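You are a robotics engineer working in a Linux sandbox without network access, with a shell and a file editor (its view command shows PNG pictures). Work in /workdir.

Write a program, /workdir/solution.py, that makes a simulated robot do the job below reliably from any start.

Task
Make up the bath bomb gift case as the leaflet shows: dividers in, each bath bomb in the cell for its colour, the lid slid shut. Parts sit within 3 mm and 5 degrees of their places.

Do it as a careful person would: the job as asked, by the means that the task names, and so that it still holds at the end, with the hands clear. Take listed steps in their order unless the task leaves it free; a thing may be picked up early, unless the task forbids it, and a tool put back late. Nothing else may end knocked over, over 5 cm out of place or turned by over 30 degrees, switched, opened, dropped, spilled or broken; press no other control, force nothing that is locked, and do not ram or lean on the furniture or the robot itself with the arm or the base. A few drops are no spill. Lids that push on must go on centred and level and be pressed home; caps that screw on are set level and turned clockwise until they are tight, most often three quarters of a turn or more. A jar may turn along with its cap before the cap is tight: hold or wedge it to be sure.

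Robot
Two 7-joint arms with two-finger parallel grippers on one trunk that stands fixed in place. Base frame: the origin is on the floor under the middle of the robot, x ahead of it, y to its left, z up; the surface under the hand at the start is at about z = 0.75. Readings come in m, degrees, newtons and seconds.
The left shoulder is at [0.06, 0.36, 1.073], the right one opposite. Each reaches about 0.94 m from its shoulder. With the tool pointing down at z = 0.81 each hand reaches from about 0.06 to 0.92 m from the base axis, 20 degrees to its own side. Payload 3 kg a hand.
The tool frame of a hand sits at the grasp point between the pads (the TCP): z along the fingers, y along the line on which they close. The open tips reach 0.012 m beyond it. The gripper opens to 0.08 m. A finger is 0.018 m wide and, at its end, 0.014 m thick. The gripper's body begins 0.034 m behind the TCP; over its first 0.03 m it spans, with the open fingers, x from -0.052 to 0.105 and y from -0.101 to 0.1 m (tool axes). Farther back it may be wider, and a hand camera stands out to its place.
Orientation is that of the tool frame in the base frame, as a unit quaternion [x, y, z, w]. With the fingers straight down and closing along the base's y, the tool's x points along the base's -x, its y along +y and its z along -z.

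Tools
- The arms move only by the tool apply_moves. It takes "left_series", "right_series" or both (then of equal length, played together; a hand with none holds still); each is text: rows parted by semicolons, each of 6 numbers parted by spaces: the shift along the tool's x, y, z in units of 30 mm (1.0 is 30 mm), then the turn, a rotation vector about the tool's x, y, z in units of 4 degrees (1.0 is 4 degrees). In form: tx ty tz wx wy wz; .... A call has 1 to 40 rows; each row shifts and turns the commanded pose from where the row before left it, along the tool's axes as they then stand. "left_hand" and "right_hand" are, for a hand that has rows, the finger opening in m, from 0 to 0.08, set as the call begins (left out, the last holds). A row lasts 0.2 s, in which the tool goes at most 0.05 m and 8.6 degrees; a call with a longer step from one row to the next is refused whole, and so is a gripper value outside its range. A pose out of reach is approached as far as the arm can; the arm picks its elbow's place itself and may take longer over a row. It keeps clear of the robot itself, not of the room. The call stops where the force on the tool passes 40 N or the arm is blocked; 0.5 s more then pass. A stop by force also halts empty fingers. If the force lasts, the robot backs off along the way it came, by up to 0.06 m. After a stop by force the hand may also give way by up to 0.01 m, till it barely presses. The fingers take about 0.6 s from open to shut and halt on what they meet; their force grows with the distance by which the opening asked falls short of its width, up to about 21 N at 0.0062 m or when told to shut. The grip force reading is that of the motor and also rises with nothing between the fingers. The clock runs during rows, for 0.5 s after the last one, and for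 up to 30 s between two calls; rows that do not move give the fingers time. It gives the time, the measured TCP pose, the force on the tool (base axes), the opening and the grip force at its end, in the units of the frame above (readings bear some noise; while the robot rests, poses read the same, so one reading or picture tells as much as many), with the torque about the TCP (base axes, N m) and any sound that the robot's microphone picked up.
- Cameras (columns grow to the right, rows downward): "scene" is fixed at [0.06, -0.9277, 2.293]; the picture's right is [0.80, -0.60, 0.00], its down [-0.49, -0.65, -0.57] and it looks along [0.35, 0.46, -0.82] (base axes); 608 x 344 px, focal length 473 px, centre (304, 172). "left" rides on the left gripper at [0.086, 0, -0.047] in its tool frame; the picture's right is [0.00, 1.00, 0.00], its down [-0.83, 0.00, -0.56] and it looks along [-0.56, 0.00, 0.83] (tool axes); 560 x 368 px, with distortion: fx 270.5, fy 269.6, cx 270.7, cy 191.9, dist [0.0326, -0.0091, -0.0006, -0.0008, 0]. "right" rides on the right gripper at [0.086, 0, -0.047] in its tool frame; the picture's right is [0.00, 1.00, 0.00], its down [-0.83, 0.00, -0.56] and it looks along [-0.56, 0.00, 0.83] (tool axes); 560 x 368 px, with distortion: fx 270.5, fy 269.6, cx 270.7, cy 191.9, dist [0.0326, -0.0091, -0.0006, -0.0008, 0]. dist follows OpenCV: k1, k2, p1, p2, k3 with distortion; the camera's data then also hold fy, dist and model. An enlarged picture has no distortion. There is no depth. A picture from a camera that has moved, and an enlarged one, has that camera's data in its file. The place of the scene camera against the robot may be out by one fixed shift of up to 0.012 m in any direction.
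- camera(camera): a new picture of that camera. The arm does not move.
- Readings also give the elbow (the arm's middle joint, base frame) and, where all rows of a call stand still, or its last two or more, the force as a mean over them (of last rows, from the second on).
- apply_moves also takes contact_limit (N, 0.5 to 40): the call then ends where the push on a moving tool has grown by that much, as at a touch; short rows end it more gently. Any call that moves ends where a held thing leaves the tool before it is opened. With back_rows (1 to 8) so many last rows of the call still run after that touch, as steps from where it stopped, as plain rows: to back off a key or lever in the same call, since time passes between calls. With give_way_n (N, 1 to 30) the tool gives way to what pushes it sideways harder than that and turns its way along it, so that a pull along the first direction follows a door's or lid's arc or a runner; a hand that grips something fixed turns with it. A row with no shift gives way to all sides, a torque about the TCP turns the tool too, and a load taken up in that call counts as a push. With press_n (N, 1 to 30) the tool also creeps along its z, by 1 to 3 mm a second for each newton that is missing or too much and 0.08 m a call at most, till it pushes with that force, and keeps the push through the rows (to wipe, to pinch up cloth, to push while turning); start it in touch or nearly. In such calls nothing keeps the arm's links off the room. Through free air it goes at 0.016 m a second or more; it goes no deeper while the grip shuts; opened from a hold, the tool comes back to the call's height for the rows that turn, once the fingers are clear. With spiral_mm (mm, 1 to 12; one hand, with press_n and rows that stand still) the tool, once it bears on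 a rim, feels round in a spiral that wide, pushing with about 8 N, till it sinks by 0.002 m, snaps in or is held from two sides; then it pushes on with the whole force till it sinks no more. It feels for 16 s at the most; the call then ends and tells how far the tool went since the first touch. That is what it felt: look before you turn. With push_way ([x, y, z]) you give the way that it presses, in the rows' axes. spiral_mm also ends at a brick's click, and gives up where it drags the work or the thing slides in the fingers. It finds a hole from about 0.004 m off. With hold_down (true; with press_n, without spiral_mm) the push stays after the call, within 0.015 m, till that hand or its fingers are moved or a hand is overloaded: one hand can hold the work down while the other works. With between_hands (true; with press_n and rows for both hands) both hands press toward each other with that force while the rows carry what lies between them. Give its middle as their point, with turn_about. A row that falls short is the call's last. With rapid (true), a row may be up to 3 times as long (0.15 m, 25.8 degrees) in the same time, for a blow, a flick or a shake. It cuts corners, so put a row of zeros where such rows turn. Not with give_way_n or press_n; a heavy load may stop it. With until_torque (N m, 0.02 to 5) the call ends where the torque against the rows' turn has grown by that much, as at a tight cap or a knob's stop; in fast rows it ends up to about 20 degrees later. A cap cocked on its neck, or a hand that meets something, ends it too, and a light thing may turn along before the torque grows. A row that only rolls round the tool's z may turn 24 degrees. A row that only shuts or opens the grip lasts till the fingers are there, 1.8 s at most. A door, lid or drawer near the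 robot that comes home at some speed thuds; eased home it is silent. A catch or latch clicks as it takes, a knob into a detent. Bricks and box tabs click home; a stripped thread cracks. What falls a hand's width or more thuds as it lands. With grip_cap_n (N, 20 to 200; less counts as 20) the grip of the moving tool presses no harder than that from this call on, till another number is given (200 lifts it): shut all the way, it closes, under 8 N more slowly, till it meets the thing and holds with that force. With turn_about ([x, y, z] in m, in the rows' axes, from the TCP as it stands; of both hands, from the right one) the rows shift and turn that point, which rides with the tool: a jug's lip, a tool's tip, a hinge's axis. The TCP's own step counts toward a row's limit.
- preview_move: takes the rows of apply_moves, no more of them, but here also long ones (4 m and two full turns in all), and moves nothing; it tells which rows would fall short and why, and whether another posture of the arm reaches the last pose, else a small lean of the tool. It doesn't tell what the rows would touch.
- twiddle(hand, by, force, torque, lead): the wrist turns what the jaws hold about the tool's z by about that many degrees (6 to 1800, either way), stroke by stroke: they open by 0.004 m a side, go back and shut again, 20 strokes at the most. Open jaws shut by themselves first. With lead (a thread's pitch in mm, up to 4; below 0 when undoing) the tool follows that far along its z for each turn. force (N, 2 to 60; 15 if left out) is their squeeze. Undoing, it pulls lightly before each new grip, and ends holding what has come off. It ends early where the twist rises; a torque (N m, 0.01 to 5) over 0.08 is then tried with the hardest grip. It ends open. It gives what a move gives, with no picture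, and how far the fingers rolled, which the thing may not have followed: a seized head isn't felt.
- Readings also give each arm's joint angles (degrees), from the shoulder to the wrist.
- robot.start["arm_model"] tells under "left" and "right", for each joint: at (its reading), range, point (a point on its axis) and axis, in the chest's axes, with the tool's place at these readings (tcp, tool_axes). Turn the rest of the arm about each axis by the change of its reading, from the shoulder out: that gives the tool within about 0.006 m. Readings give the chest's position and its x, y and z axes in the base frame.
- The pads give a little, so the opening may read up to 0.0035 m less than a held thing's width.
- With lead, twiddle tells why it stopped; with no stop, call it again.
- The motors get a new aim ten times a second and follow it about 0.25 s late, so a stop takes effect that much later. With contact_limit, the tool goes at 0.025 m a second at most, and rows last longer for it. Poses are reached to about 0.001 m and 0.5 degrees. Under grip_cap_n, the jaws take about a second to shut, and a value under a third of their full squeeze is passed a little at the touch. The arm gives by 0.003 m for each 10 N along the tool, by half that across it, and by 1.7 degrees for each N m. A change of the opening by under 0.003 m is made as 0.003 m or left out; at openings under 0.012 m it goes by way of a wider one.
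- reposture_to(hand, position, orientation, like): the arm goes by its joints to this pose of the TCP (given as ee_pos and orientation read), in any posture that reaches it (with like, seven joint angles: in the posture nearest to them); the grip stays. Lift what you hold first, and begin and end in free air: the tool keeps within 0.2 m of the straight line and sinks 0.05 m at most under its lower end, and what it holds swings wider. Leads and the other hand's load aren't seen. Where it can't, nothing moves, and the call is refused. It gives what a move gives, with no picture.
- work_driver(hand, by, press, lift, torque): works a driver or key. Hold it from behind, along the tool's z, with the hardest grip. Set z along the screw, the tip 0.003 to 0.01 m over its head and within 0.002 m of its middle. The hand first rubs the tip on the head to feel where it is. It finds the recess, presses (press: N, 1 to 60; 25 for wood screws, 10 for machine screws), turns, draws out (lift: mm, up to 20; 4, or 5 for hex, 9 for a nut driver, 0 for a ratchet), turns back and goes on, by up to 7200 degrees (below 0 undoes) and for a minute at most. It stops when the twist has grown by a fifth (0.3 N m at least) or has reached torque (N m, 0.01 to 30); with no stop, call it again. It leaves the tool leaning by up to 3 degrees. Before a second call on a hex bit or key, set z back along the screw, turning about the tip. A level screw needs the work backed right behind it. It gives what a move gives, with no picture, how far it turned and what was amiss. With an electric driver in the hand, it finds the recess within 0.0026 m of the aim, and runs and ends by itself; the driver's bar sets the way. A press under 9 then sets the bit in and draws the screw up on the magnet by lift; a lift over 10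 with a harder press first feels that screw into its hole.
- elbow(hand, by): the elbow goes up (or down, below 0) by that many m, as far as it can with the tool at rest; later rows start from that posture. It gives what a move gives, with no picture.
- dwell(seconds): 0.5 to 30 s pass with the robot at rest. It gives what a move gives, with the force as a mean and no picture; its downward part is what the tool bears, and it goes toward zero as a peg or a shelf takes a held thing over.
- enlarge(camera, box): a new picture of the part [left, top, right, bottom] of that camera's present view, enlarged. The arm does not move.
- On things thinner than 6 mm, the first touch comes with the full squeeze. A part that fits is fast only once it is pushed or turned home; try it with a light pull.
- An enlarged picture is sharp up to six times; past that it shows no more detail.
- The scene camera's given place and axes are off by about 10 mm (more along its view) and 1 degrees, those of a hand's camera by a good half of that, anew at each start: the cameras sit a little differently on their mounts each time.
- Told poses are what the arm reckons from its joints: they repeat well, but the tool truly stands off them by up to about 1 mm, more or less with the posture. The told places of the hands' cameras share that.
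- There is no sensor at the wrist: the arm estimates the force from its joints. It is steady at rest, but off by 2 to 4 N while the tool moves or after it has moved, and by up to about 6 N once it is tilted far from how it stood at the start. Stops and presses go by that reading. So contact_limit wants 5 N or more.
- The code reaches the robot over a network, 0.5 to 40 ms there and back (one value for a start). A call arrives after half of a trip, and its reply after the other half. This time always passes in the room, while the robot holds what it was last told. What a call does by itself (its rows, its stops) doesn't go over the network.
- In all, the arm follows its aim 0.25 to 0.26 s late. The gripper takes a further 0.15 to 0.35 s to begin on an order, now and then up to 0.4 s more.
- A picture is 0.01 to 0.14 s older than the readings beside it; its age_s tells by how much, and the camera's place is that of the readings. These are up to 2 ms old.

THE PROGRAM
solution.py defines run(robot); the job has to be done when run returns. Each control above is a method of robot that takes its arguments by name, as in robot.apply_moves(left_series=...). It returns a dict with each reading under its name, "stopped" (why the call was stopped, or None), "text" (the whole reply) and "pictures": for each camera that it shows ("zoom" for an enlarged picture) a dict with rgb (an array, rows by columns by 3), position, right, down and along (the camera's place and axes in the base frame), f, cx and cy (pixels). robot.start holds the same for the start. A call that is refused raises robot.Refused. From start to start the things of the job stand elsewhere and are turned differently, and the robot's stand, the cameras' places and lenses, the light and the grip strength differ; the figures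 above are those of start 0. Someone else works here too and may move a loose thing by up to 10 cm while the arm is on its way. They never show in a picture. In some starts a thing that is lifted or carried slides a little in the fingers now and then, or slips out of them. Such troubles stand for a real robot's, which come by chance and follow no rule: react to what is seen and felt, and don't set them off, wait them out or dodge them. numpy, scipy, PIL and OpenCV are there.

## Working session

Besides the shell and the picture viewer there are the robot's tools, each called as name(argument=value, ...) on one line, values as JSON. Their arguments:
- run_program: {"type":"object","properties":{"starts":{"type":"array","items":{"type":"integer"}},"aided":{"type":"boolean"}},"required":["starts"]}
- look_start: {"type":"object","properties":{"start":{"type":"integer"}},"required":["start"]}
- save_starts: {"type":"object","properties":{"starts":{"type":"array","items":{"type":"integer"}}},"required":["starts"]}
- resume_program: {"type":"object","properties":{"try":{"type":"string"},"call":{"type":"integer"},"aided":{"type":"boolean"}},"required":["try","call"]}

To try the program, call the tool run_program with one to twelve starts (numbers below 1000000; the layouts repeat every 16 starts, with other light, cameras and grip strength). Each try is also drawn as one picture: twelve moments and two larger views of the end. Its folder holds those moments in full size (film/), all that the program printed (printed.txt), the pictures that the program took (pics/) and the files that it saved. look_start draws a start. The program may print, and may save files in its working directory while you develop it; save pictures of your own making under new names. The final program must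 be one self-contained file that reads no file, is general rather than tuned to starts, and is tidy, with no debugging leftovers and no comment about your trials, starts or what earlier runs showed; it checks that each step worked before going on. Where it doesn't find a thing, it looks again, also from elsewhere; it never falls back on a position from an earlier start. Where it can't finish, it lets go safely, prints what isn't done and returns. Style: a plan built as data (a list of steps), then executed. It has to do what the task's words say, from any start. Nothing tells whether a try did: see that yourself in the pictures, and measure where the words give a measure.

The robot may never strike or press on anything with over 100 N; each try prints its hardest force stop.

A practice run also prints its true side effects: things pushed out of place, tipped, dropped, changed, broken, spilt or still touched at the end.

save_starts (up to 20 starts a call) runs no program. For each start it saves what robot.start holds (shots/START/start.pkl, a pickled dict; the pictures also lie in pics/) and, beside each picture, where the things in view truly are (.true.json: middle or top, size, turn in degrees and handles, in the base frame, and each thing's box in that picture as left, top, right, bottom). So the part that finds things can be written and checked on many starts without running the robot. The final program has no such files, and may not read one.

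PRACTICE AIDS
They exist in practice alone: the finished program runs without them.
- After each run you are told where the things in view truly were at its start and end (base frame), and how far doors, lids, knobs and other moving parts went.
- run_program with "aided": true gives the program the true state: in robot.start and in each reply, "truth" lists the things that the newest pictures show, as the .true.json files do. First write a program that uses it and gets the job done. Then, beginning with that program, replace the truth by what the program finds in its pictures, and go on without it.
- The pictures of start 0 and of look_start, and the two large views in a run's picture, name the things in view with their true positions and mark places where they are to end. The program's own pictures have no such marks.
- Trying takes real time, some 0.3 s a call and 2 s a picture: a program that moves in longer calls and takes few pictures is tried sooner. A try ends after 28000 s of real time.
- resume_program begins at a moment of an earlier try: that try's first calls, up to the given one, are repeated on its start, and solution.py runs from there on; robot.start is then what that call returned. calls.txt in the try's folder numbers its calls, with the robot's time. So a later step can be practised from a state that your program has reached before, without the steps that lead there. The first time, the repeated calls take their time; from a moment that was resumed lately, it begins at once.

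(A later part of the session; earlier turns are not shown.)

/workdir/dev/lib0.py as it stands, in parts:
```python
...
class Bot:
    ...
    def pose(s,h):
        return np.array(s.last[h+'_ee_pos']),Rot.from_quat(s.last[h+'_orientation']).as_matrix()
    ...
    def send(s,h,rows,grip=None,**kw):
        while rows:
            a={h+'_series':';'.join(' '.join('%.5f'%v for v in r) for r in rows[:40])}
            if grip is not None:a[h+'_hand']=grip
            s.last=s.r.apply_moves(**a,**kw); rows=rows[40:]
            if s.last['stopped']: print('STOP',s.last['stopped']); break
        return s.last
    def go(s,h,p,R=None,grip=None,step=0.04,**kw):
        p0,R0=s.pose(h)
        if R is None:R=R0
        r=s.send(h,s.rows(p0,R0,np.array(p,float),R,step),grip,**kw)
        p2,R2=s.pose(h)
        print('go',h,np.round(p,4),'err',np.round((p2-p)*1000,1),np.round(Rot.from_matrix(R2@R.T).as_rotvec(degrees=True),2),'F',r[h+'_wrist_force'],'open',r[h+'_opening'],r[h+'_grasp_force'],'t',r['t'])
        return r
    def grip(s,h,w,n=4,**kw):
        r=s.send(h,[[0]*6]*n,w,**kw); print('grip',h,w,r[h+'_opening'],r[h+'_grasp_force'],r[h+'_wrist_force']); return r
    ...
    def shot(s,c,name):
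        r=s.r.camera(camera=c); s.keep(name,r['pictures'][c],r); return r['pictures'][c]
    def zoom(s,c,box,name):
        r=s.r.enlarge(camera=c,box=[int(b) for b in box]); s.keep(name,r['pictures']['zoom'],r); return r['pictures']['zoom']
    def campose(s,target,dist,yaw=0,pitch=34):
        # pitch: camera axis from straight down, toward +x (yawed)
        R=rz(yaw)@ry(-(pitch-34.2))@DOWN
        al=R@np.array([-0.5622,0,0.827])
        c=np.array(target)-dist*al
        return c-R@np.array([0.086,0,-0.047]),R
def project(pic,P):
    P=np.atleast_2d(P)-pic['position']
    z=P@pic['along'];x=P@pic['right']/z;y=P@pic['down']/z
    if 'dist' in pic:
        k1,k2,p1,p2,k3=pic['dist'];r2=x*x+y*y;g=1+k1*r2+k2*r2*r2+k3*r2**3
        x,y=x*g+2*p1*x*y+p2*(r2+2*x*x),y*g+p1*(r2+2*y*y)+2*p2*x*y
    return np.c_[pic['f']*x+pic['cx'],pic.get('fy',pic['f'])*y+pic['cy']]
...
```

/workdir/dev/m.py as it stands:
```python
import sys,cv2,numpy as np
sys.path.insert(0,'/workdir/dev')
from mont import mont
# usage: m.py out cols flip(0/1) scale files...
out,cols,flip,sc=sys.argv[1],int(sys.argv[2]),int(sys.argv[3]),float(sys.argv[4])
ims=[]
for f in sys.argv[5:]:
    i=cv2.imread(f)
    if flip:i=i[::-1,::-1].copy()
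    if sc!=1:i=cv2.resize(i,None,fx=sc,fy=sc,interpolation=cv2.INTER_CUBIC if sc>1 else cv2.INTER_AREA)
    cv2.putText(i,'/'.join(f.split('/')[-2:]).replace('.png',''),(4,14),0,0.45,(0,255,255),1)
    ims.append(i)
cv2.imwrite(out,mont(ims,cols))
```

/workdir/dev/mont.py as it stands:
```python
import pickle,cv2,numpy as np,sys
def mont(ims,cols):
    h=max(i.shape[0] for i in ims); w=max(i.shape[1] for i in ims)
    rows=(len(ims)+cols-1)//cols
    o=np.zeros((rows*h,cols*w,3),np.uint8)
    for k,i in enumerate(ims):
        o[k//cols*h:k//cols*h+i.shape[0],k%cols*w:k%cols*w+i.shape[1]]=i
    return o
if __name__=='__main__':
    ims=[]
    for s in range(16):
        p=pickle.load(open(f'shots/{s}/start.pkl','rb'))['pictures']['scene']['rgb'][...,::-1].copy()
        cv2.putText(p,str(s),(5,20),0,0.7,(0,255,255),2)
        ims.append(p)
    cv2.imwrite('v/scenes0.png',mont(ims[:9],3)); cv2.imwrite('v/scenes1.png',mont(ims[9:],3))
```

```bash
cd /workdir; python3 - <<'E'
import json,pickle,numpy as np
for s in [10,26,42,2,18,1010,0,16,8,24,3,500003]:
    t=json.load(open(f'/workdir/shots/{s}/pics/000_scene.true.json'))['things']
    st=pickle.load(open(f'/workdir/shots/{s}/start.pkl','rb'))
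    p=st['pictures']
    print('==',s,st['left_ee_pos'],st['right_ee_pos'],p['scene']['position'],p['scene']['f'],p['scene']['rgb'].shape,st['arm_model']['left']['point'][0],st['arm_model']['right']['point'][0])
    print('  ',[(x['name'][:5],x['centre'][:2],x['yaw']) for x in t if 'bomb' not in x['name']])
    print('  ',[(x['name'][:3],x['centre'][:2]) for x in t if 'bomb' in x['name'] and x['centre'][2]<0.775])
for s in list(range(16))+[26,42,18]:
    st=pickle.load(open(f'/workdir/shots/{s}/start.pkl','rb'))
    for h in ('left','right'):
        p=st['pictures'][h]
        print(s,h,np.round(p['position']-st[h+'_ee_pos'],4),p['along'],p['f'],p['fy'],p['cx'],p['cy'],p['dist'],p['rgb'].shape)
E
R=runs/004_start10/pics; python3 dev/m.py v/a.png 2 0 1.5 $R/000_scene.png $R/000_right.png $R/000_left.png
```

```text
== 10 [0.4239, 0.5691, 1.0622] [0.5847, -0.3588, 1.013] [0.4086 0.655  1.726 ] 472.6 (344, 608, 3) [0.06, 0.36, 0.0] [0.06, -0.36, 0.0]
   [('woode', [0.802, -0.096], -92.0), ('long ', [0.869, 0.165], -90.0), ('short', [0.925, 0.165], -90.0), ('long ', [0.841, 0.165], -90.0), ('short', [0.897, 0.165], -90.0), ('slidi', [0.725, 0.167], -90.0), ('white', [0.715, -0.346], -89.0)]
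   [('pin', [0.725, -0.493]), ('yel', [0.849, -0.512])]
== 26 [0.5638, 0.1183, 1.0273] [0.4903, -0.3436, 1.0823] [ 0.4318 -0.6331  1.6567] 406.3 (344, 608, 3) [0.06, 0.36, 0.0] [0.06, -0.36, 0.0]
   [('woode', [0.802, -0.096], -92.0), ('long ', [0.869, 0.165], -90.0), ('short', [0.925, 0.165], -90.0), ('long ', [0.841, 0.165], -90.0), ('short', [0.897, 0.165], -90.0), ('slidi', [0.725, 0.168], -90.0), ('grey ', [0.785, 0.165], -90.0)]
   [('pin', [0.725, -0.493]), ('yel', [0.849, -0.512])]
== 42 [0.5717, 0.1515, 1.027] [0.295, -0.7083, 1.041] [ 0.2408 -0.8011  1.6929] 472.6 (344, 608, 3) [0.06, 0.36, 0.0] [0.06, -0.36, 0.0]
   [('woode', [0.802, -0.096], -92.0), ('long ', [0.869, 0.165], -90.0), ('short', [0.925, 0.165], -90.0), ('long ', [0.841, 0.165], -90.0), ('short', [0.897, 0.165], -90.0), ('slidi', [0.725, 0.167], -90.0), ('grey ', [0.785, 0.165], -90.0)]
   [('pin', [0.725, -0.493]), ('yel', [0.849, -0.512])]
== 2 [0.5576, 0.1875, 1.0314] [0.5234, -0.3122, 1.0762] [0.4265 0.0941 1.8089] 472.6 (344, 608, 3) [0.06, 0.36, 0.0] [0.06, -0.36, 0.0]
   [('woode', [0.76, 0.016], -88.0), ('long ', [0.769, 0.265], -90.0), ('short', [0.825, 0.265], -90.0), ('long ', [0.741, 0.265], -90.0), ('short', [0.797, 0.265], -90.0), ('slidi', [0.625, 0.268], -90.0), ('grey ', [0.685, 0.265], -90.0)]
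   [('yel', [0.616, -0.412]), ('pin', [0.734, -0.409])]
== 18 [0.5919, 0.1738, 1.0932] [0.54, -0.4026, 1.1114] [0.1725 0.9587 1.5442] 472.6 (344, 608, 3) [0.06, 0.36, 0.0] [0.06, -0.36, 0.0]
   [('woode', [0.76, 0.016], -88.0), ('long ', [0.769, 0.265], -90.0), ('short', [0.825, 0.265], -90.0), ('long ', [0.741, 0.265], -90.0), ('short', [0.797, 0.265], -90.0), ('slidi', [0.625, 0.268], -90.0), ('grey ', [0.685, 0.265], -90.0)]
   [('yel', [0.616, -0.412]), ('pin', [0.734, -0.409])]
== 1010 [0.5752, 0.1389, 1.009] [0.5487, -0.374, 1.0178] [ 0.0314 -0.985   2.1554] 472.6 (344, 608, 3) [0.06, 0.36, 0.0] [0.06, -0.36, 0.0]
   [('woode', [0.76, 0.016], -88.0), ('long ', [0.769, 0.265], -90.0), ('short', [0.825, 0.265], -90.0), ('long ', [0.741, 0.265], -90.0), ('short', [0.797, 0.265], -90.0), ('slidi', [0.625, 0.267], -90.0), ('grey ', [0.685, 0.265], -90.0)]
   [('yel', [0.616, -0.412]), ('pin', [0.734, -0.409])]
== 0 [0.566, 0.0334, 1.0501] [0.4641, -0.4073, 1.0348] [ 0.06   -0.9277  2.293 ] 472.6 (344, 608, 3) [0.06, 0.36, 0.0] [0.06, -0.36, 0.0]
   [('woode', [0.753, -0.115], -90.0), ('long ', [0.769, 0.165], -90.0), ('short', [0.825, 0.165], -90.0), ('long ', [0.741, 0.165], -90.0), ('short', [0.797, 0.165], -90.0), ('slidi', [0.625, 0.168], -90.0), ('white', [0.65, -0.349], -90.0)]
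   [('yel', [0.689, -0.52])]
== 16 [0.5633, 0.0238, 1.0387] [0.4766, -0.3424, 1.0315] [ 0.3986 -0.6407  1.6681] 381.5 (344, 608, 3) [0.06, 0.36, 0.0] [0.06, -0.36, 0.0]
   [('woode', [0.753, -0.115], -90.0), ('long ', [0.769, 0.165], -90.0), ('short', [0.825, 0.165], -90.0), ('long ', [0.741, 0.165], -90.0), ('short', [0.797, 0.165], -90.0), ('slidi', [0.625, 0.168], -90.0), ('white', [0.65, -0.349], -90.0)]
   [('yel', [0.689, -0.52])]
== 8 [0.5246, 0.1229, 1.0645] [0.4896, -0.3306, 1.0134] [ 0.2873 -0.7979  1.88  ] 472.6 (344, 608, 3) [0.06, 0.36, 0.0] [0.06, -0.36, 0.0]
   [('woode', [0.781, 0.014], -90.0), ('long ', [0.817, 0.261], -89.0), ('short', [0.873, 0.262], -89.0), ('long ', [0.789, 0.26], -89.0), ('short', [0.845, 0.261], -89.0), ('slidi', [0.673, 0.261], -89.0), ('white', [0.684, -0.23], -91.0)]
   [('yel', [0.68, -0.418]), ('pin', [0.797, -0.415])]
== 24 [0.5045, 0.1694, 1.0244] [0.5117, -0.244, 1.0121] [0.5166 0.7108 1.427 ] 358.5 (344, 608, 3) [0.06, 0.36, 0.0] [0.06, -0.36, 0.0]
   [('woode', [0.781, 0.014], -90.0), ('long ', [0.817, 0.261], -89.0), ('short', [0.873, 0.262], -89.0), ('long ', [0.789, 0.261], -89.0), ('short', [0.845, 0.261], -89.0), ('slidi', [0.673, 0.261], -89.0), ('white', [0.684, -0.23], -91.0)]
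   [('yel', [0.68, -0.418]), ('pin', [0.798, -0.415])]
== 3 [0.4632, 0.2272, 1.0697] [0.555, -0.204, 1.0526] [-0.0361  0.9333  1.5561] 472.6 (344, 608, 3) [0.06, 0.36, 0.0] [0.06, -0.36, 0.0]
   [('woode', [0.7, 0.05], -90.0), ('long ', [0.763, 0.339], -81.0), ('short', [0.818, 0.348], -81.0), ('long ', [0.735, 0.334], -81.0), ('short', [0.791, 0.343], -81.0), ('slidi', [0.621, 0.318], -81.0), ('white', [0.621, -0.187], -95.0)]
   [('pin', [0.618, -0.338])]
== 500003 [0.52, 0.1497, 1.1046] [0.565, -0.3169, 1.08] [ 0.1381 -0.6015  1.4034] 454.7 (344, 608, 3) [0.06, 0.36, 0.0] [0.06, -0.36, 0.0]
   [('woode', [0.7, 0.05], -90.0), ('long ', [0.763, 0.339], -81.0), ('short', [0.818, 0.348], -81.0), ('long ', [0.735, 0.334], -81.0), ('short', [0.791, 0.343], -81.0), ('slidi', [0.621, 0.318], -81.0), ('white', [0.621, -0.187], -95.0)]
   [('pin', [0.618, -0.338])]
0 left [-0.0852  0.0001  0.0477] [ 5.622e-01 -6.000e-04 -8.270e-01] 270.5 269.6 270.7 191.9 [ 0.0326 -0.0091 -0.0006 -0.0008  0.    ] (368, 560, 3)
0 right [-0.086   0.0003  0.0475] [ 5.623e-01 -6.000e-04 -8.269e-01] 270.5 269.6 270.7 191.9 [ 0.0326 -0.0091 -0.0006 -0.0008  0.    ] (368, 560, 3)
1 left [-0.0858 -0.0005  0.0478] [ 5.613e-01 -4.000e-04 -8.276e-01] 270.5 269.6 270.7 191.9 [ 0.0326 -0.0091 -0.0006 -0.0008  0.    ] (368, 560, 3)
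1 right [-0.0881  0.0005  0.0455] [ 0.5603 -0.0009 -0.8283] 270.5 269.6 270.7 191.9 [ 0.0326 -0.0091 -0.0006 -0.0008  0.    ] (368, 560, 3)
2 left [-0.0861  0.0004  0.0477] [ 5.616e-01  2.000e-04 -8.274e-01] 270.5 269.6 270.7 191.9 [ 0.0326 -0.0091 -0.0006 -0.0008  0.    ] (368, 560, 3)
2 right [-0.086  -0.0003  0.0475] [ 0.5625 -0.     -0.8268] 270.5 269.6 270.7 191.9 [ 0.0326 -0.0091 -0.0006 -0.0008  0.    ] (368, 560, 3)
3 left [-0.0857  0.0003  0.0478] [ 5.619e-01  3.000e-04 -8.273e-01] 270.5 269.6 270.7 191.9 [ 0.0326 -0.0091 -0.0006 -0.0008  0.    ] (368, 560, 3)
3 right [-0.0802  0.      0.0393] [ 5.627e-01  3.000e-04 -8.267e-01] 270.5 269.6 270.7 191.9 [ 0.0326 -0.0091 -0.0006 -0.0008  0.    ] (368, 560, 3)
4 left [-0.0861  0.      0.0476] [ 5.624e-01 -2.000e-04 -8.269e-01] 270.5 269.6 270.7 191.9 [ 0.0326 -0.0091 -0.0006 -0.0008  0.    ] (368, 560, 3)
4 right [-0.086  -0.0004  0.0476] [ 5.609e-01 -1.000e-04 -8.278e-01] 270.5 269.6 270.7 191.9 [ 0.0326 -0.0091 -0.0006 -0.0008  0.    ] (368, 560, 3)
5 left [-0.0863  0.0003  0.0476] [ 0.5623  0.001  -0.8269] 270.5 269.6 270.7 191.9 [ 0.0326 -0.0091 -0.0006 -0.0008  0.    ] (368, 560, 3)
5 right [-0.0857 -0.0005  0.0476] [ 0.5639  0.0021 -0.8259] 270.5 269.6 270.7 191.9 [ 0.0326 -0.0091 -0.0006 -0.0008  0.    ] (368, 560, 3)
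6 left [-0.0855  0.0002  0.0475] [ 0.5607 -0.0011 -0.8281] 270.5 269.6 270.7 191.9 [ 0.0326 -0.0091 -0.0006 -0.0008  0.    ] (368, 560, 3)
6 right [-0.0861  0.0003  0.0476] [ 0.5611 -0.0009 -0.8278] 270.5 269.6 270.7 191.9 [ 0.0326 -0.0091 -0.0006 -0.0008  0.    ] (368, 560, 3)
7 left [-0.0842 -0.0003  0.0451] [ 0.563  -0.0023 -0.8264] 270.5 269.6 270.7 191.9 [ 0.0326 -0.0091 -0.0006 -0.0008  0.    ] (368, 560, 3)
7 right [-0.0854 -0.0004  0.0474] [ 0.5627 -0.0027 -0.8267] 270.5 269.6 270.7 191.9 [ 0.0326 -0.0091 -0.0006 -0.0008  0.    ] (368, 560, 3)
8 left [-0.0855 -0.0001  0.0479] [ 0.5634  0.0014 -0.8262] 270.5 269.6 270.7 191.9 [ 0.0326 -0.0091 -0.0006 -0.0008  0.    ] (368, 560, 3)
8 right [-0.0859  0.0004  0.0476] [ 0.563   0.001  -0.8265] 270.5 269.6 270.7 191.9 [ 0.0326 -0.0091 -0.0006 -0.0008  0.    ] (368, 560, 3)
9 left [-0.0862 -0.0001  0.0477] [ 5.627e-01 -7.000e-04 -8.267e-01] 270.5 269.6 270.7 191.9 [ 0.0326 -0.0091 -0.0006 -0.0008  0.    ] (368, 560, 3)
9 right [-0.0874 -0.0003  0.046 ] [ 0.5635 -0.0016 -0.8262] 270.5 269.6 270.7 191.9 [ 0.0326 -0.0091 -0.0006 -0.0008  0.    ] (368, 560, 3)
10 left [-0.0856 -0.0003  0.048 ] [ 5.627e-01 -8.000e-04 -8.267e-01] 270.5 269.6 270.7 191.9 [ 0.0326 -0.0091 -0.0006 -0.0008  0.    ] (368, 560, 3)
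10 right [-0.0852  0.0003  0.0472] [ 0.5639 -0.0011 -0.8258] 270.5 269.6 270.7 191.9 [ 0.0326 -0.0091 -0.0006 -0.0008  0.    ] (368, 560, 3)
11 left [-0.0857  0.0004  0.0478] [ 5.639e-01 -6.000e-04 -8.259e-01] 270.5 269.6 270.7 191.9 [ 0.0326 -0.0091 -0.0006 -0.0008  0.    ] (368, 560, 3)
11 right [-0.0863 -0.0004  0.0479] [ 5.617e-01  2.000e-04 -8.274e-01] 270.5 269.6 270.7 191.9 [ 0.0326 -0.0091 -0.0006 -0.0008  0.    ] (368, 560, 3)
12 left [-0.0859 -0.0001  0.0478] [ 5.607e-01  1.000e-04 -8.280e-01] 270.5 269.6 270.7 191.9 [ 0.0326 -0.0091 -0.0006 -0.0008  0.    ] (368, 560, 3)
12 right [-0.0854 -0.0002  0.0479] [ 5.597e-01 -3.000e-04 -8.287e-01] 270.5 269.6 270.7 191.9 [ 0.0326 -0.0091 -0.0006 -0.0008  0.    ] (368, 560, 3)
13 left [-0.0857  0.      0.0475] [ 5.629e-01 -1.000e-04 -8.266e-01] 270.5 269.6 270.7 191.9 [ 0.0326 -0.0091 -0.0006 -0.0008  0.    ] (368, 560, 3)
13 right [-0.0854  0.0001  0.0478] [ 5.618e-01  4.000e-04 -8.273e-01] 270.5 269.6 270.7 191.9 [ 0.0326 -0.0091 -0.0006 -0.0008  0.    ] (368, 560, 3)
14 left [-0.0854  0.0001  0.0477] [ 0.563  -0.0012 -0.8264] 270.5 269.6 270.7 191.9 [ 0.0326 -0.0091 -0.0006 -0.0008  0.    ] (368, 560, 3)
14 right [-0.0863  0.0002  0.0475] [ 0.5626 -0.0009 -0.8267] 270.5 269.6 270.7 191.9 [ 0.0326 -0.0091 -0.0006 -0.0008  0.    ] (368, 560, 3)
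15 left [-0.0857  0.0003  0.0477] [ 0.5636 -0.0025 -0.8261] 270.5 269.6 270.7 191.9 [ 0.0326 -0.0091 -0.0006 -0.0008  0.    ] (368, 560, 3)
15 right [-0.0861 -0.0002  0.0473] [ 0.5641 -0.0016 -0.8257] 270.5 269.6 270.7 191.9 [ 0.0326 -0.0091 -0.0006 -0.0008  0.    ] (368, 560, 3)
26 left [-0.086   0.0002  0.0475] [ 0.5629  0.0009 -0.8265] 270.5 269.6 270.7 191.9 [ 0.0326 -0.0091 -0.0006 -0.0008  0.    ] (368, 560, 3)
26 right [-0.0857 -0.0002  0.0478] [ 5.619e-01 -1.000e-04 -8.273e-01] 270.5 269.6 270.7 191.9 [ 0.0326 -0.0091 -0.0006 -0.0008  0.    ] (368, 560, 3)
42 left [-0.0862 -0.0002  0.0477] [ 0.5614 -0.0018 -0.8275] 270.5 269.6 270.7 191.9 [ 0.0326 -0.0091 -0.0006 -0.0008  0.    ] (368, 560, 3)
42 right [-0.0857 -0.0004  0.0475] [ 0.5621 -0.002  -0.827 ] 270.5 269.6 270.7 191.9 [ 0.0326 -0.0091 -0.0006 -0.0008  0.    ] (368, 560, 3)
18 left [-0.0861  0.0002  0.0478] [ 5.643e-01  7.000e-04 -8.256e-01] 270.5 269.6 270.7 191.9 [ 0.0326 -0.0091 -0.0006 -0.0008  0.    ] (368, 560, 3)
18 right [-0.0859 -0.0006  0.048 ] [ 5.642e-01  7.000e-04 -8.256e-01] 270.5 269.6 270.7 191.9 [ 0.0326 -0.0091 -0.0006 -0.0008  0.    ] (368, 560, 3)
```

View /workdir/v/a.png

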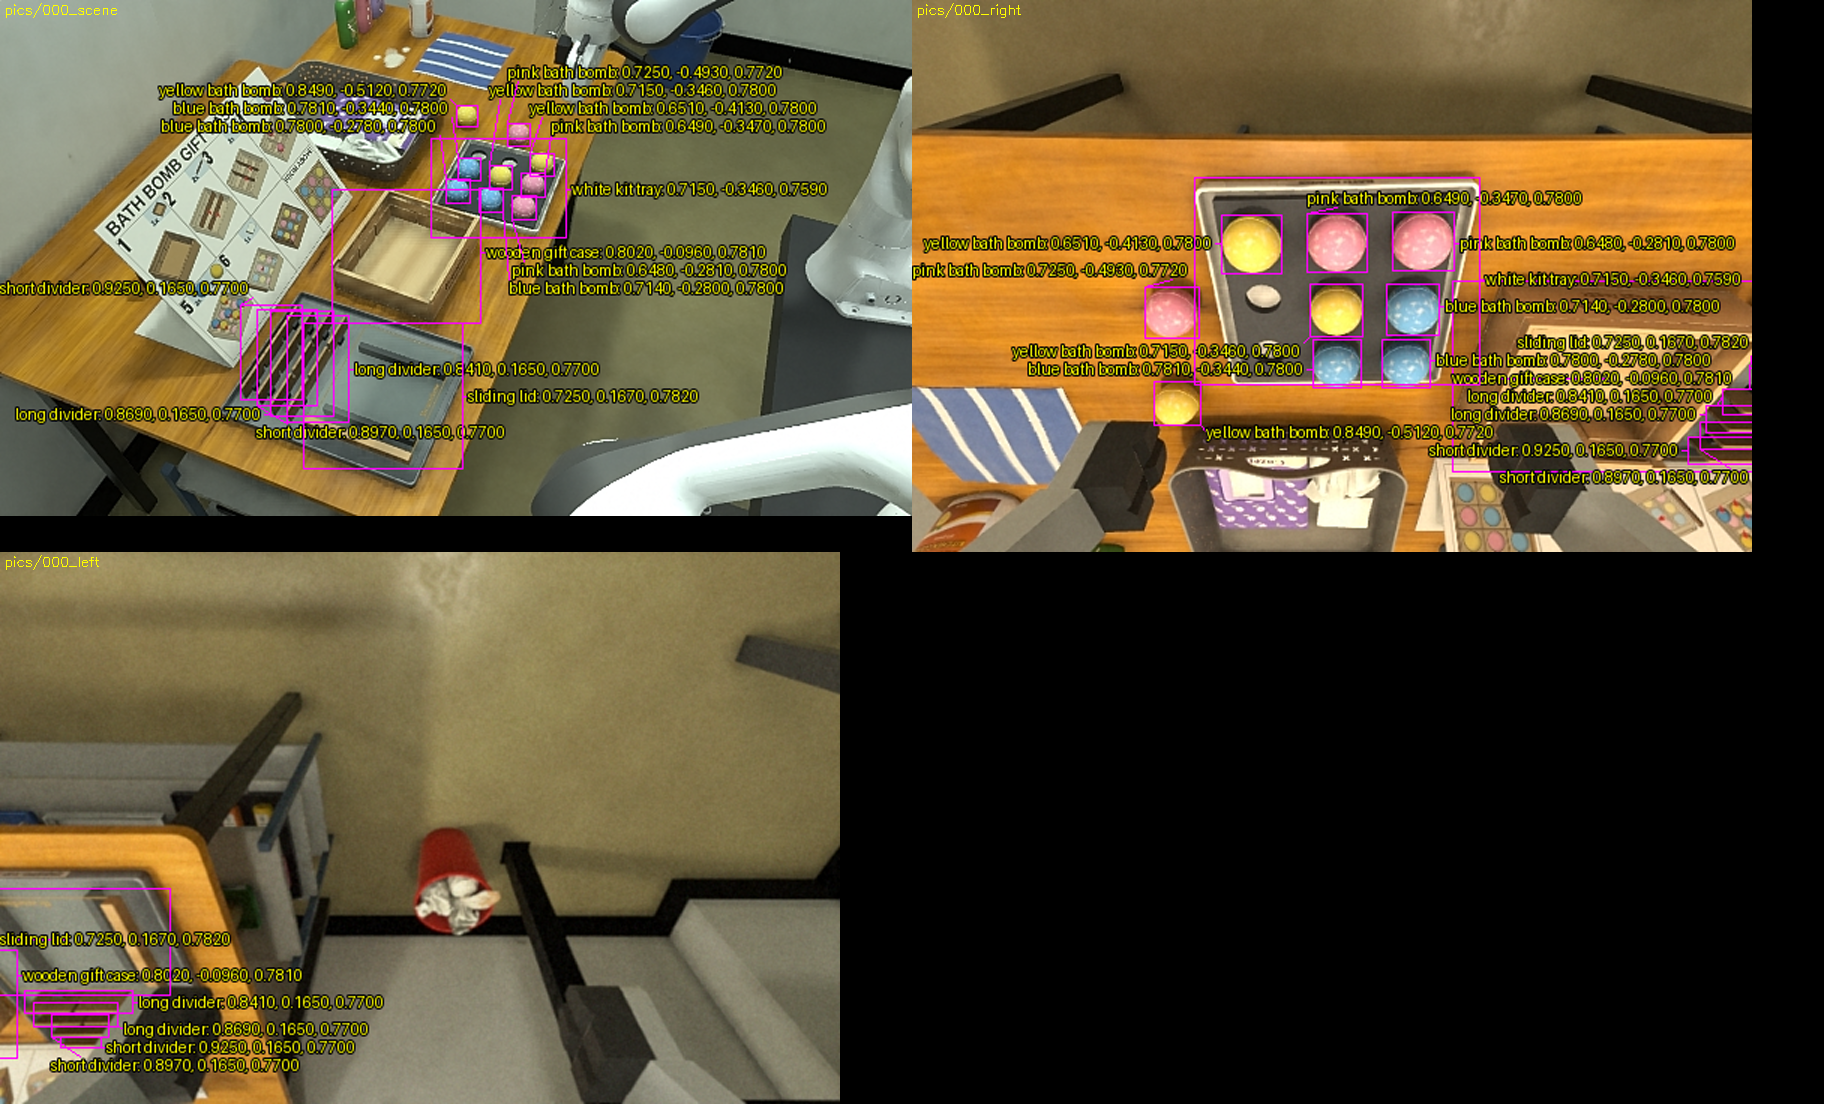

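```bash
cd /workdir; cat > dev/ex2.py <<'E'
def run(robot):
    b=Bot(robot)
    c=np.array([0.59,0.109,0.75]); l=np.array([0.521,0.367,0.772])
    b.go('right',[0.45,-0.45,1.1])
    def view(name,tgt,dist,yaw,pitch,zs=(),h='left'):
        p,R=b.campose(tgt,dist,yaw,pitch); 
        b.go(h,p,R); b.send(h,[[0]*6]*2)
        pic=b.shot(h,name)
        for k,(P,w) in enumerate(zs):
            u=project(pic,np.array(P))[0]; hh=w*368/560
            u[0]=np.clip(u[0],w/2,560-w/2);u[1]=np.clip(u[1],hh/2,368-hh/2)
            b.zoom(h,[u[0]-w/2,u[1]-hh/2,u[0]+w/2,u[1]+hh/2],f'{name}_z{k}')
    C=lambda x,y,z:c+[x,y,z]
    view('c0',C(0,0,0.04),0.24,0,34,[(C(0,0,0.04),330),(C(0.085,0.09,0.05),94),(C(0.085,0.03,0.03),94),(C(0.085,-0.09,0.05),94),(C(-0.085,0.09,0.05),94)])
    view('c1',C(0,0,0.04),0.24,0,5,[(C(0,0,0.04),360),(C(0.085,0.09,0.05),94),(C(0.028,0.09,0.04),94),(C(0.028,-0.09,0.04),94)])
    view('c2',C(0,0,0.04),0.24,-90,34,[(C(0,0,0.04),330),(C(0.085,-0.09,0.05),94),(C(0.028,-0.09,0.03),94),(C(0.085,0.09,0.05),94)])
    view('c3',C(0,0.05,0.055),0.22,-90,65,[(C(0,0,0.04),330),(C(0.085,0.1,0.055),94),(C(-0.085,0.1,0.055),94),(C(0.028,-0.09,0.04),94)])
    view('c4',C(0,0.0,0.05),0.24,0,60,[(C(0,0,0.04),330),(C(0.085,0.09,0.05),94),(C(0.085,0.03,0.03),94),(C(0.085,-0.09,0.05),94)])
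    view('c5',C(0,0,0.04),0.24,60,30,[(C(0,0,0.04),360),(C(0.085,0.09,0.05),94),(C(0.028,0.09,0.03),94)])
    view('c6',C(0,0,0.04),0.35,30,20,[(C(0,0,0.04),260)])
    L=lambda x,y,z:l+[x,y,z]
    view('l0',L(0,0,0),0.25,0,25,[(L(0,0,0),330),(L(-0.085,0.09,0),94),(L(0.085,0.09,0),94),(L(-0.085,-0.1,0),94),(L(0.085,-0.1,0),94)])
    view('l1',L(0,0.09,0.01),0.25,0,55,[(L(0,0,0),400),(L(-0.085,0.09,0),94),(L(-0.085,-0.1,0),94)])
    view('l2',L(0,0,0),0.25,-90,35,[(L(0,0,0),400),(L(-0.085,0.09,0),94),(L(0.085,0.09,0),94),(L(-0.085,-0.1,0),94)])
    view('d0',L(0.15,0,0),0.2,0,45,[(L(0.15,0,0),300),(L(0.116,0.03,0),94),(L(0.116,0.08,0),94),(L(0.2,0.03,-0.01),94)])
    view('d1',L(0.15,0,0),0.2,-90,30,[(L(0.15,0,0),300),(L(0.13,0.07,0),94),(L(0.185,0.07,0),94)])
    view('d2',L(0.15,0,0),0.2,0,5,[(L(0.15,0,0),300),(L(0.13,0.06,0),94)])
    p,R=b.pose('left'); b.go('left',p+[0,0,0.1])
    for w in (0.08,0.045,0.02,0.0):
        b.grip('left',w,6); b.shot('left','f%d'%(w*1000)); b.zoom('left',[120,220,430,368],'fz%d'%(w*1000))
    print(b.r.preview_move(left_series='20 0 0 0 0 0')['text'])
E
cat dev/lib0.py dev/ex2.py > solution.py
```

```text
(no output)
```

run_program(starts=[13])

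```text
start 13: the program ran to its end; ended at 58 s after 100 calls; force stops 0; side effects: none; picture: runs/005_start13/film.png
truly, at the start (base frame, m): wooden gift case middle [0.59, 0.109, 0.781], turned -89.0 degrees; long divider middle [0.665, 0.368, 0.77], turned -89.0 degrees; short divider middle [0.721, 0.369, 0.77], turned -89.0 degrees; long divider middle [0.637, 0.367, 0.77], turned -89.0 degrees; short divider middle [0.693, 0.368, 0.77], turned -89.0 degrees; pink bath bomb middle [0.478, -0.07, 0.78], turned -88.0 degrees; pink bath bomb middle [0.48, -0.136, 0.78], turned -88.0 degrees; yellow bath bomb middle [0.482, -0.202, 0.78], turned -88.0 degrees; blue bath bomb middle [0.544, -0.068, 0.78], turned -88.0 degrees; yellow bath bomb middle [0.511, -0.302, 0.772], turned -73.0 degrees; pink bath bomb middle [0.548, -0.2, 0.78], turned -88.0 degrees; blue bath bomb middle [0.61, -0.066, 0.78], turned -88.0 degrees; blue bath bomb middle [0.612, -0.132, 0.78], turned -88.0 degrees; yellow bath bomb middle [0.608, -0.318, 0.772], turned -43.0 degrees; sliding lid middle [0.521, 0.367, 0.782], turned -89.0 degrees; grey kit tray middle [0.581, 0.366, 0.761], turned -89.0 degrees
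truly, at the end (base frame, m): wooden gift case middle [0.59, 0.109, 0.781], turned -89.0 degrees; long divider middle [0.665, 0.368, 0.77], turned -89.0 degrees; short divider middle [0.721, 0.369, 0.77], turned -89.0 degrees; long divider middle [0.637, 0.367, 0.77], turned -89.0 degrees; short divider middle [0.693, 0.368, 0.77], turned -89.0 degrees; pink bath bomb middle [0.478, -0.07, 0.78], turned -88.0 degrees; pink bath bomb middle [0.48, -0.136, 0.78], turned -88.0 degrees; yellow bath bomb middle [0.482, -0.202, 0.78], turned -88.0 degrees; blue bath bomb middle [0.544, -0.068, 0.78], turned -88.0 degrees; yellow bath bomb middle [0.511, -0.302, 0.772], turned -73.0 degrees; pink bath bomb middle [0.548, -0.2, 0.78], turned -88.0 degrees; blue bath bomb middle [0.61, -0.066, 0.78], turned -88.0 degrees; blue bath bomb middle [0.612, -0.132, 0.78], turned -88.0 degrees; yellow bath bomb middle [0.608, -0.318, 0.772], turned -43.0 degrees; sliding lid middle [0.521, 0.367, 0.782], turned -89.0 degrees; leaflet middle [0.862, 0.211, 0.883], turned -91.0 degrees
go right [ 0.45 -0.45  1.1 ] err [-0.5  0.1 -0.1] [ 0.11 -0.11  0.11] F [0.6, 1.6, -0.7] open 0.0799 0.0 t 1.9
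go left [0.5416 0.109  0.9416] err [ 0.6 -0.1  0.2] [ 0.11 -0.2  -0.  ] F [-0.6, 1.4, 0.0] open 0.0799 0.0 t 3.3
go left [0.6212 0.109  0.9461] err [-0.9  0.9  0.1] [-0.14 -0.02 -0.08] F [-2.3, 0.6, 0.6] open 0.0799 0.1 t 6.0
go left [0.59   0.1574 0.9416] err [-0.9 -0.6  0.2] [-0.12  0.24  0.08] F [-0.7, -0.2, -2.0] open 0.0799 0.0 t 10.4
go left [0.59   0.2605 0.9016] err [ 0.3  0.4 -0.1] [ 0.31 -0.11 -0.39] F [-0.6, -1.4, -2.7] open 0.0799 0.1 t 13.2
go left [0.48   0.109  0.9151] err [1.5 0.2 0.6] [-0.13  0.03  0.56] F [-0.1, -0.7, -0.3] open 0.0799 0.1 t 18.2
go left [0.5711 0.0763 0.9447] err [-1.  -1.1  0.3] [0.16 0.26 0.05] F [-0.9, 0.9, -2.0] open 0.0799 0.0 t 21.8
go left [0.5485 0.085  1.0522] err [ 0.1  0.2 -0.6] [ 0.28 -0.21 -0.12] F [-1.8, -0.1, -0.1] open 0.0799 0.1 t 24.4
go left [0.4927 0.367  0.9384] err [ 0.6 -0.8 -0.5] [-0.26  0.09 -0.32] F [-0.9, -1.7, -0.5] open 0.0799 0.1 t 27.5
go left [0.4133 0.457  0.912 ] err [-0.6  0.   0. ] [ 0.07 -0.52  0.25] F [1.1, -0.3, -0.7] open 0.0799 0.1 t 30.2
go left [0.521  0.4238 0.931 ] err [0.2 0.3 0.3] [ 0.07  0.24 -0.33] F [0.6, 2.2, -0.2] open 0.0799 0.1 t 34.6
go left [0.6228 0.367  0.8833] err [-0.4 -0.8  0.3] [-0.02 -0.34  0.23] F [0.6, 0.8, 0.5] open 0.0799 0.0 t 38.8
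go left [0.671  0.3847 0.892 ] err [ 0.1  0.2 -0.7] [-0.15  0.33 -0.15] F [-1.2, 0.8, -0.2] open 0.0799 0.2 t 43.2
go left [0.7057 0.367  0.8883] err [0.2 0.2 0.2] [ 0.03 -0.02  0.11] F [-2.3, -0.6, 0.0] open 0.0799 0.1 t 47.7
go left [0.7057 0.3671 0.9885] err [0.1 0.1 0.2] [ 0.03 -0.11  0.11] F [-1.2, 0.6, -1.9] open 0.0799 0.1 t 49.9
grip left 0.08 0.0799 0.0 [-1.4, 0.4, -0.5]
grip left 0.045 0.0449 0.1 [-1.4, 0.5, -0.8]
grip left 0.02 0.0201 0.1 [-1.3, 0.7, -0.4]
grip left 0.0 0.0 29.9 [-1.3, 0.4, -0.6]
every row is in reach
```

```bash
cd /workdir; R=runs/005_start13; python3 dev/m.py v/a.png 3 1 1 $R/c0_z{0,1,2,3,4}.png $R/c1_z{0,1,2,3}.png;  python3 dev/m.py v/b.png 3 1 1 $R/c2_z{0,1,2,3}.png $R/c3_z{0,1,2,3}.png $R/c4_z0.png; python3 dev/m.py v/c.png 3 1 1 $R/c4_z{1,2,3}.png $R/c5_z{0,1,2}.png
```

```text
(no output)
```

View /workdir/v/a.png

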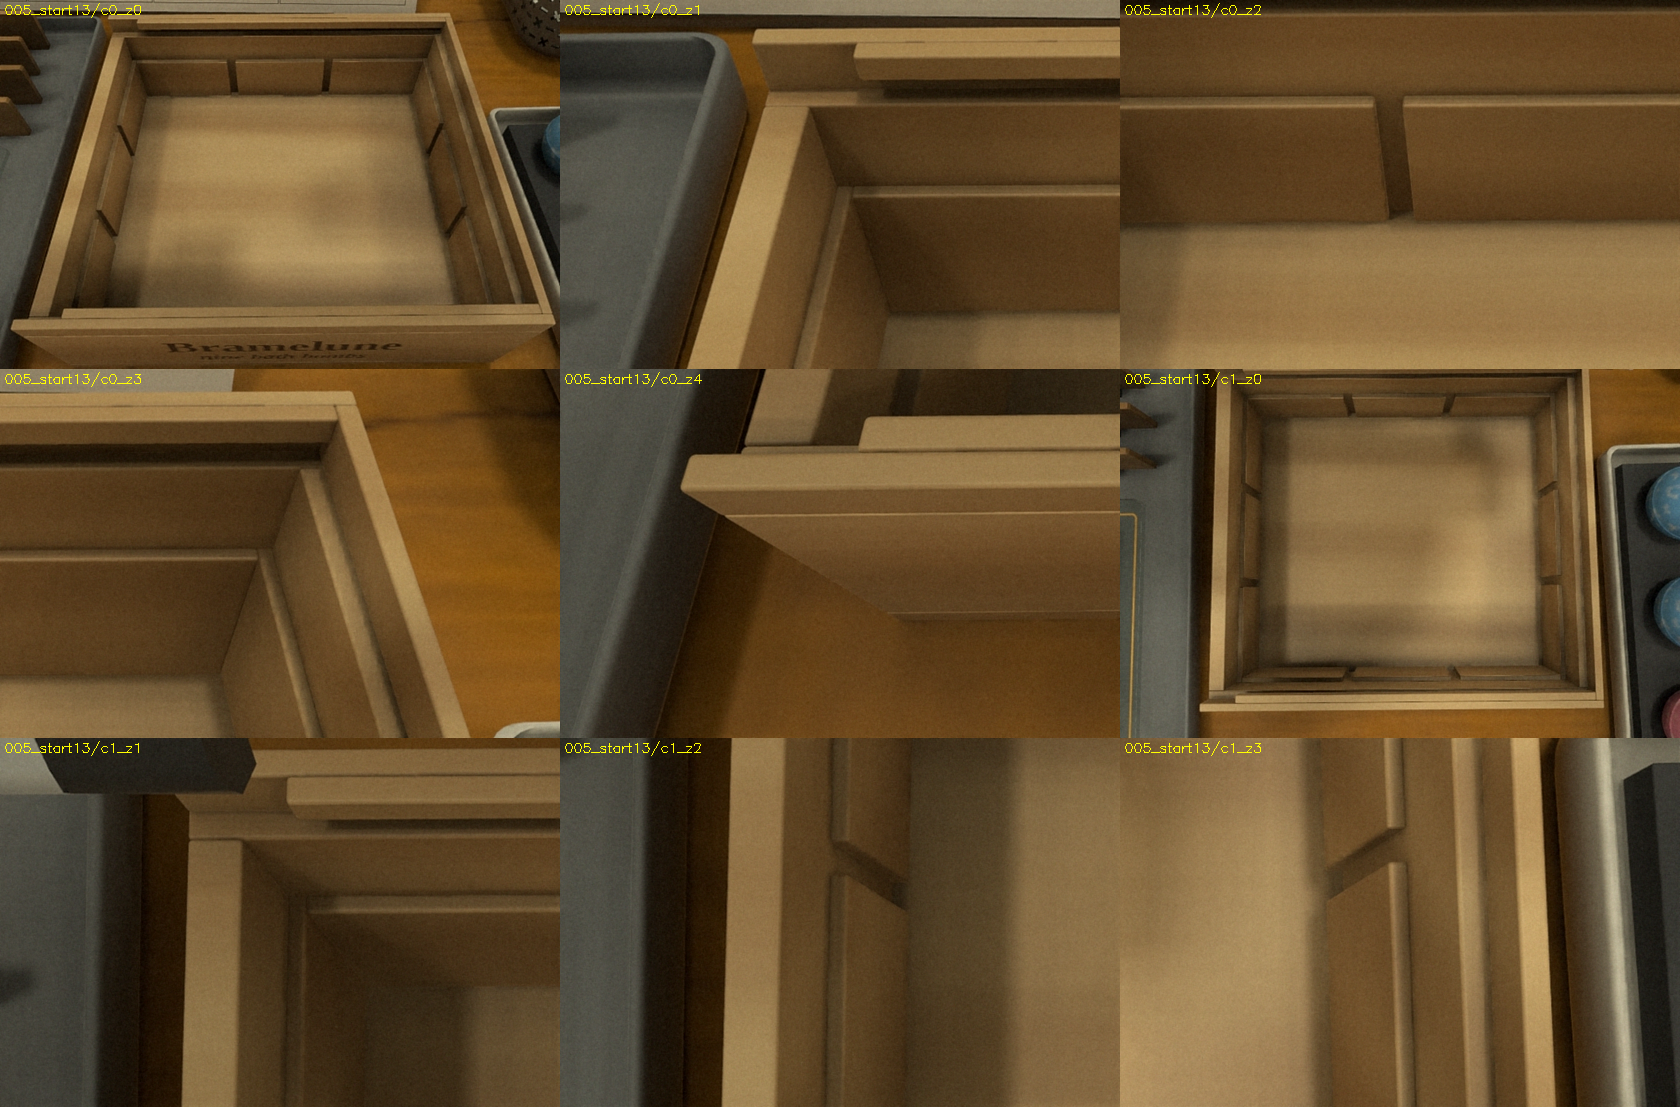

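View /workdir/v/b.png

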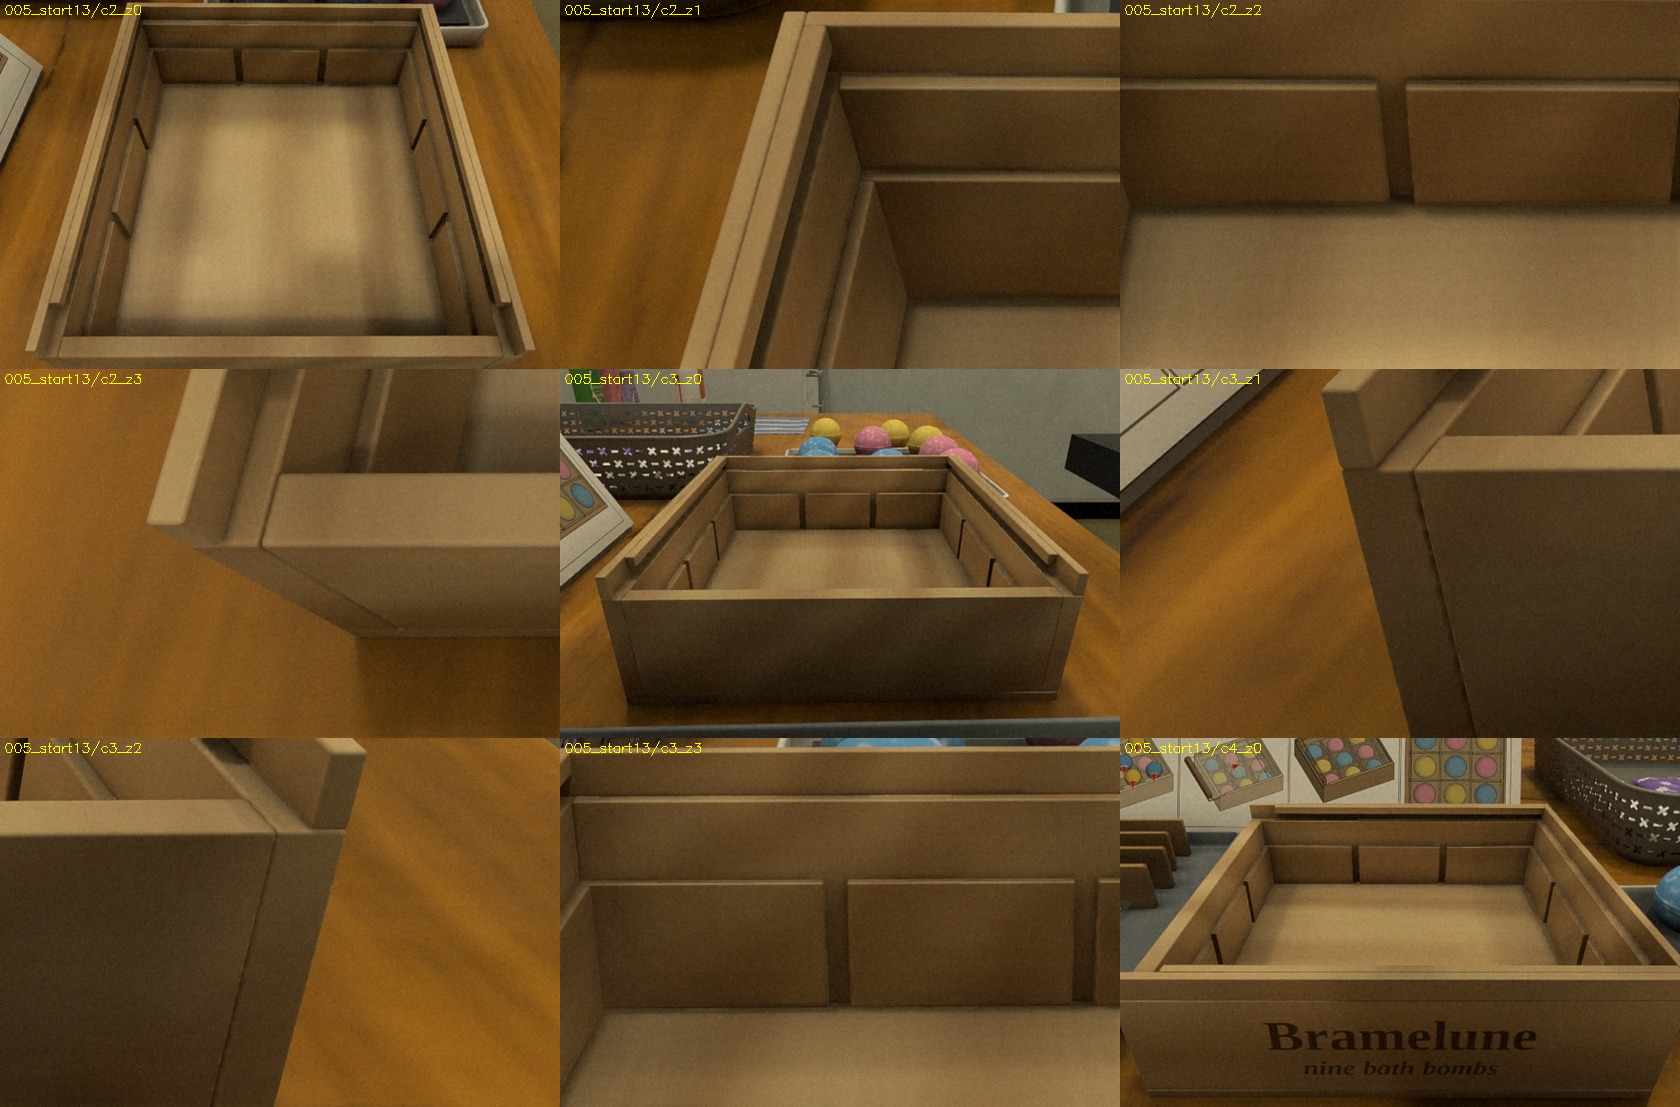

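View /workdir/v/c.png

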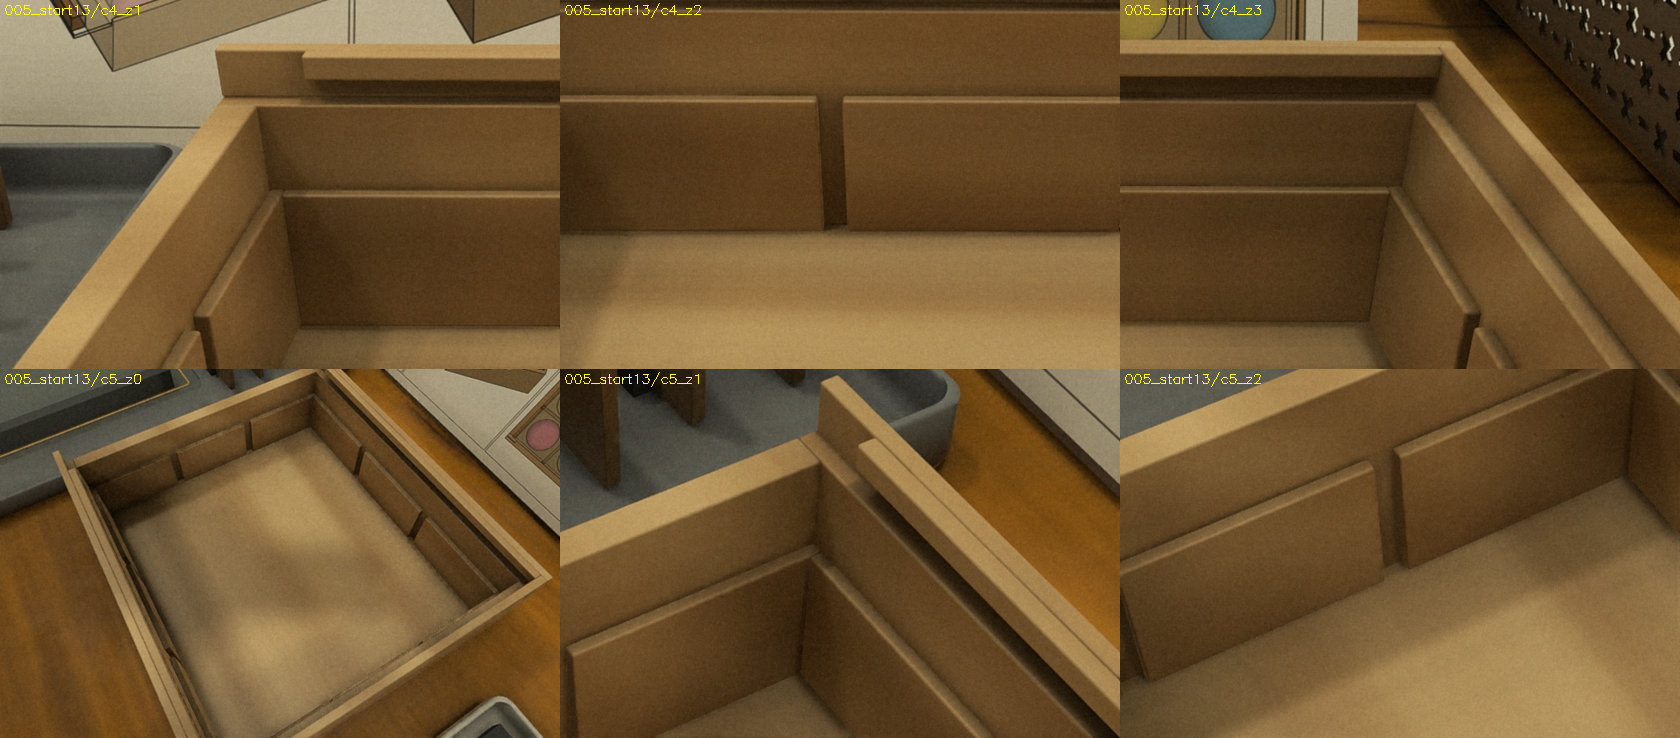

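```bash
cd /workdir; R=runs/005_start13; python3 dev/m.py v/a.png 3 1 1 $R/l0_z{0,1,2,3}.png $R/l1_z{0,1,2}.png $R/l2_z{0,1}.png;  python3 dev/m.py v/b.png 3 1 1 $R/d0_z{0,1,2,3}.png $R/d1_z{0,1,2}.png $R/d2_z{0,1}.png; python3 dev/m.py v/c.png 3 1 1 $R/f{80,20,0}.png $R/fz{80,20,0}.png
```

```text
(no output)
```

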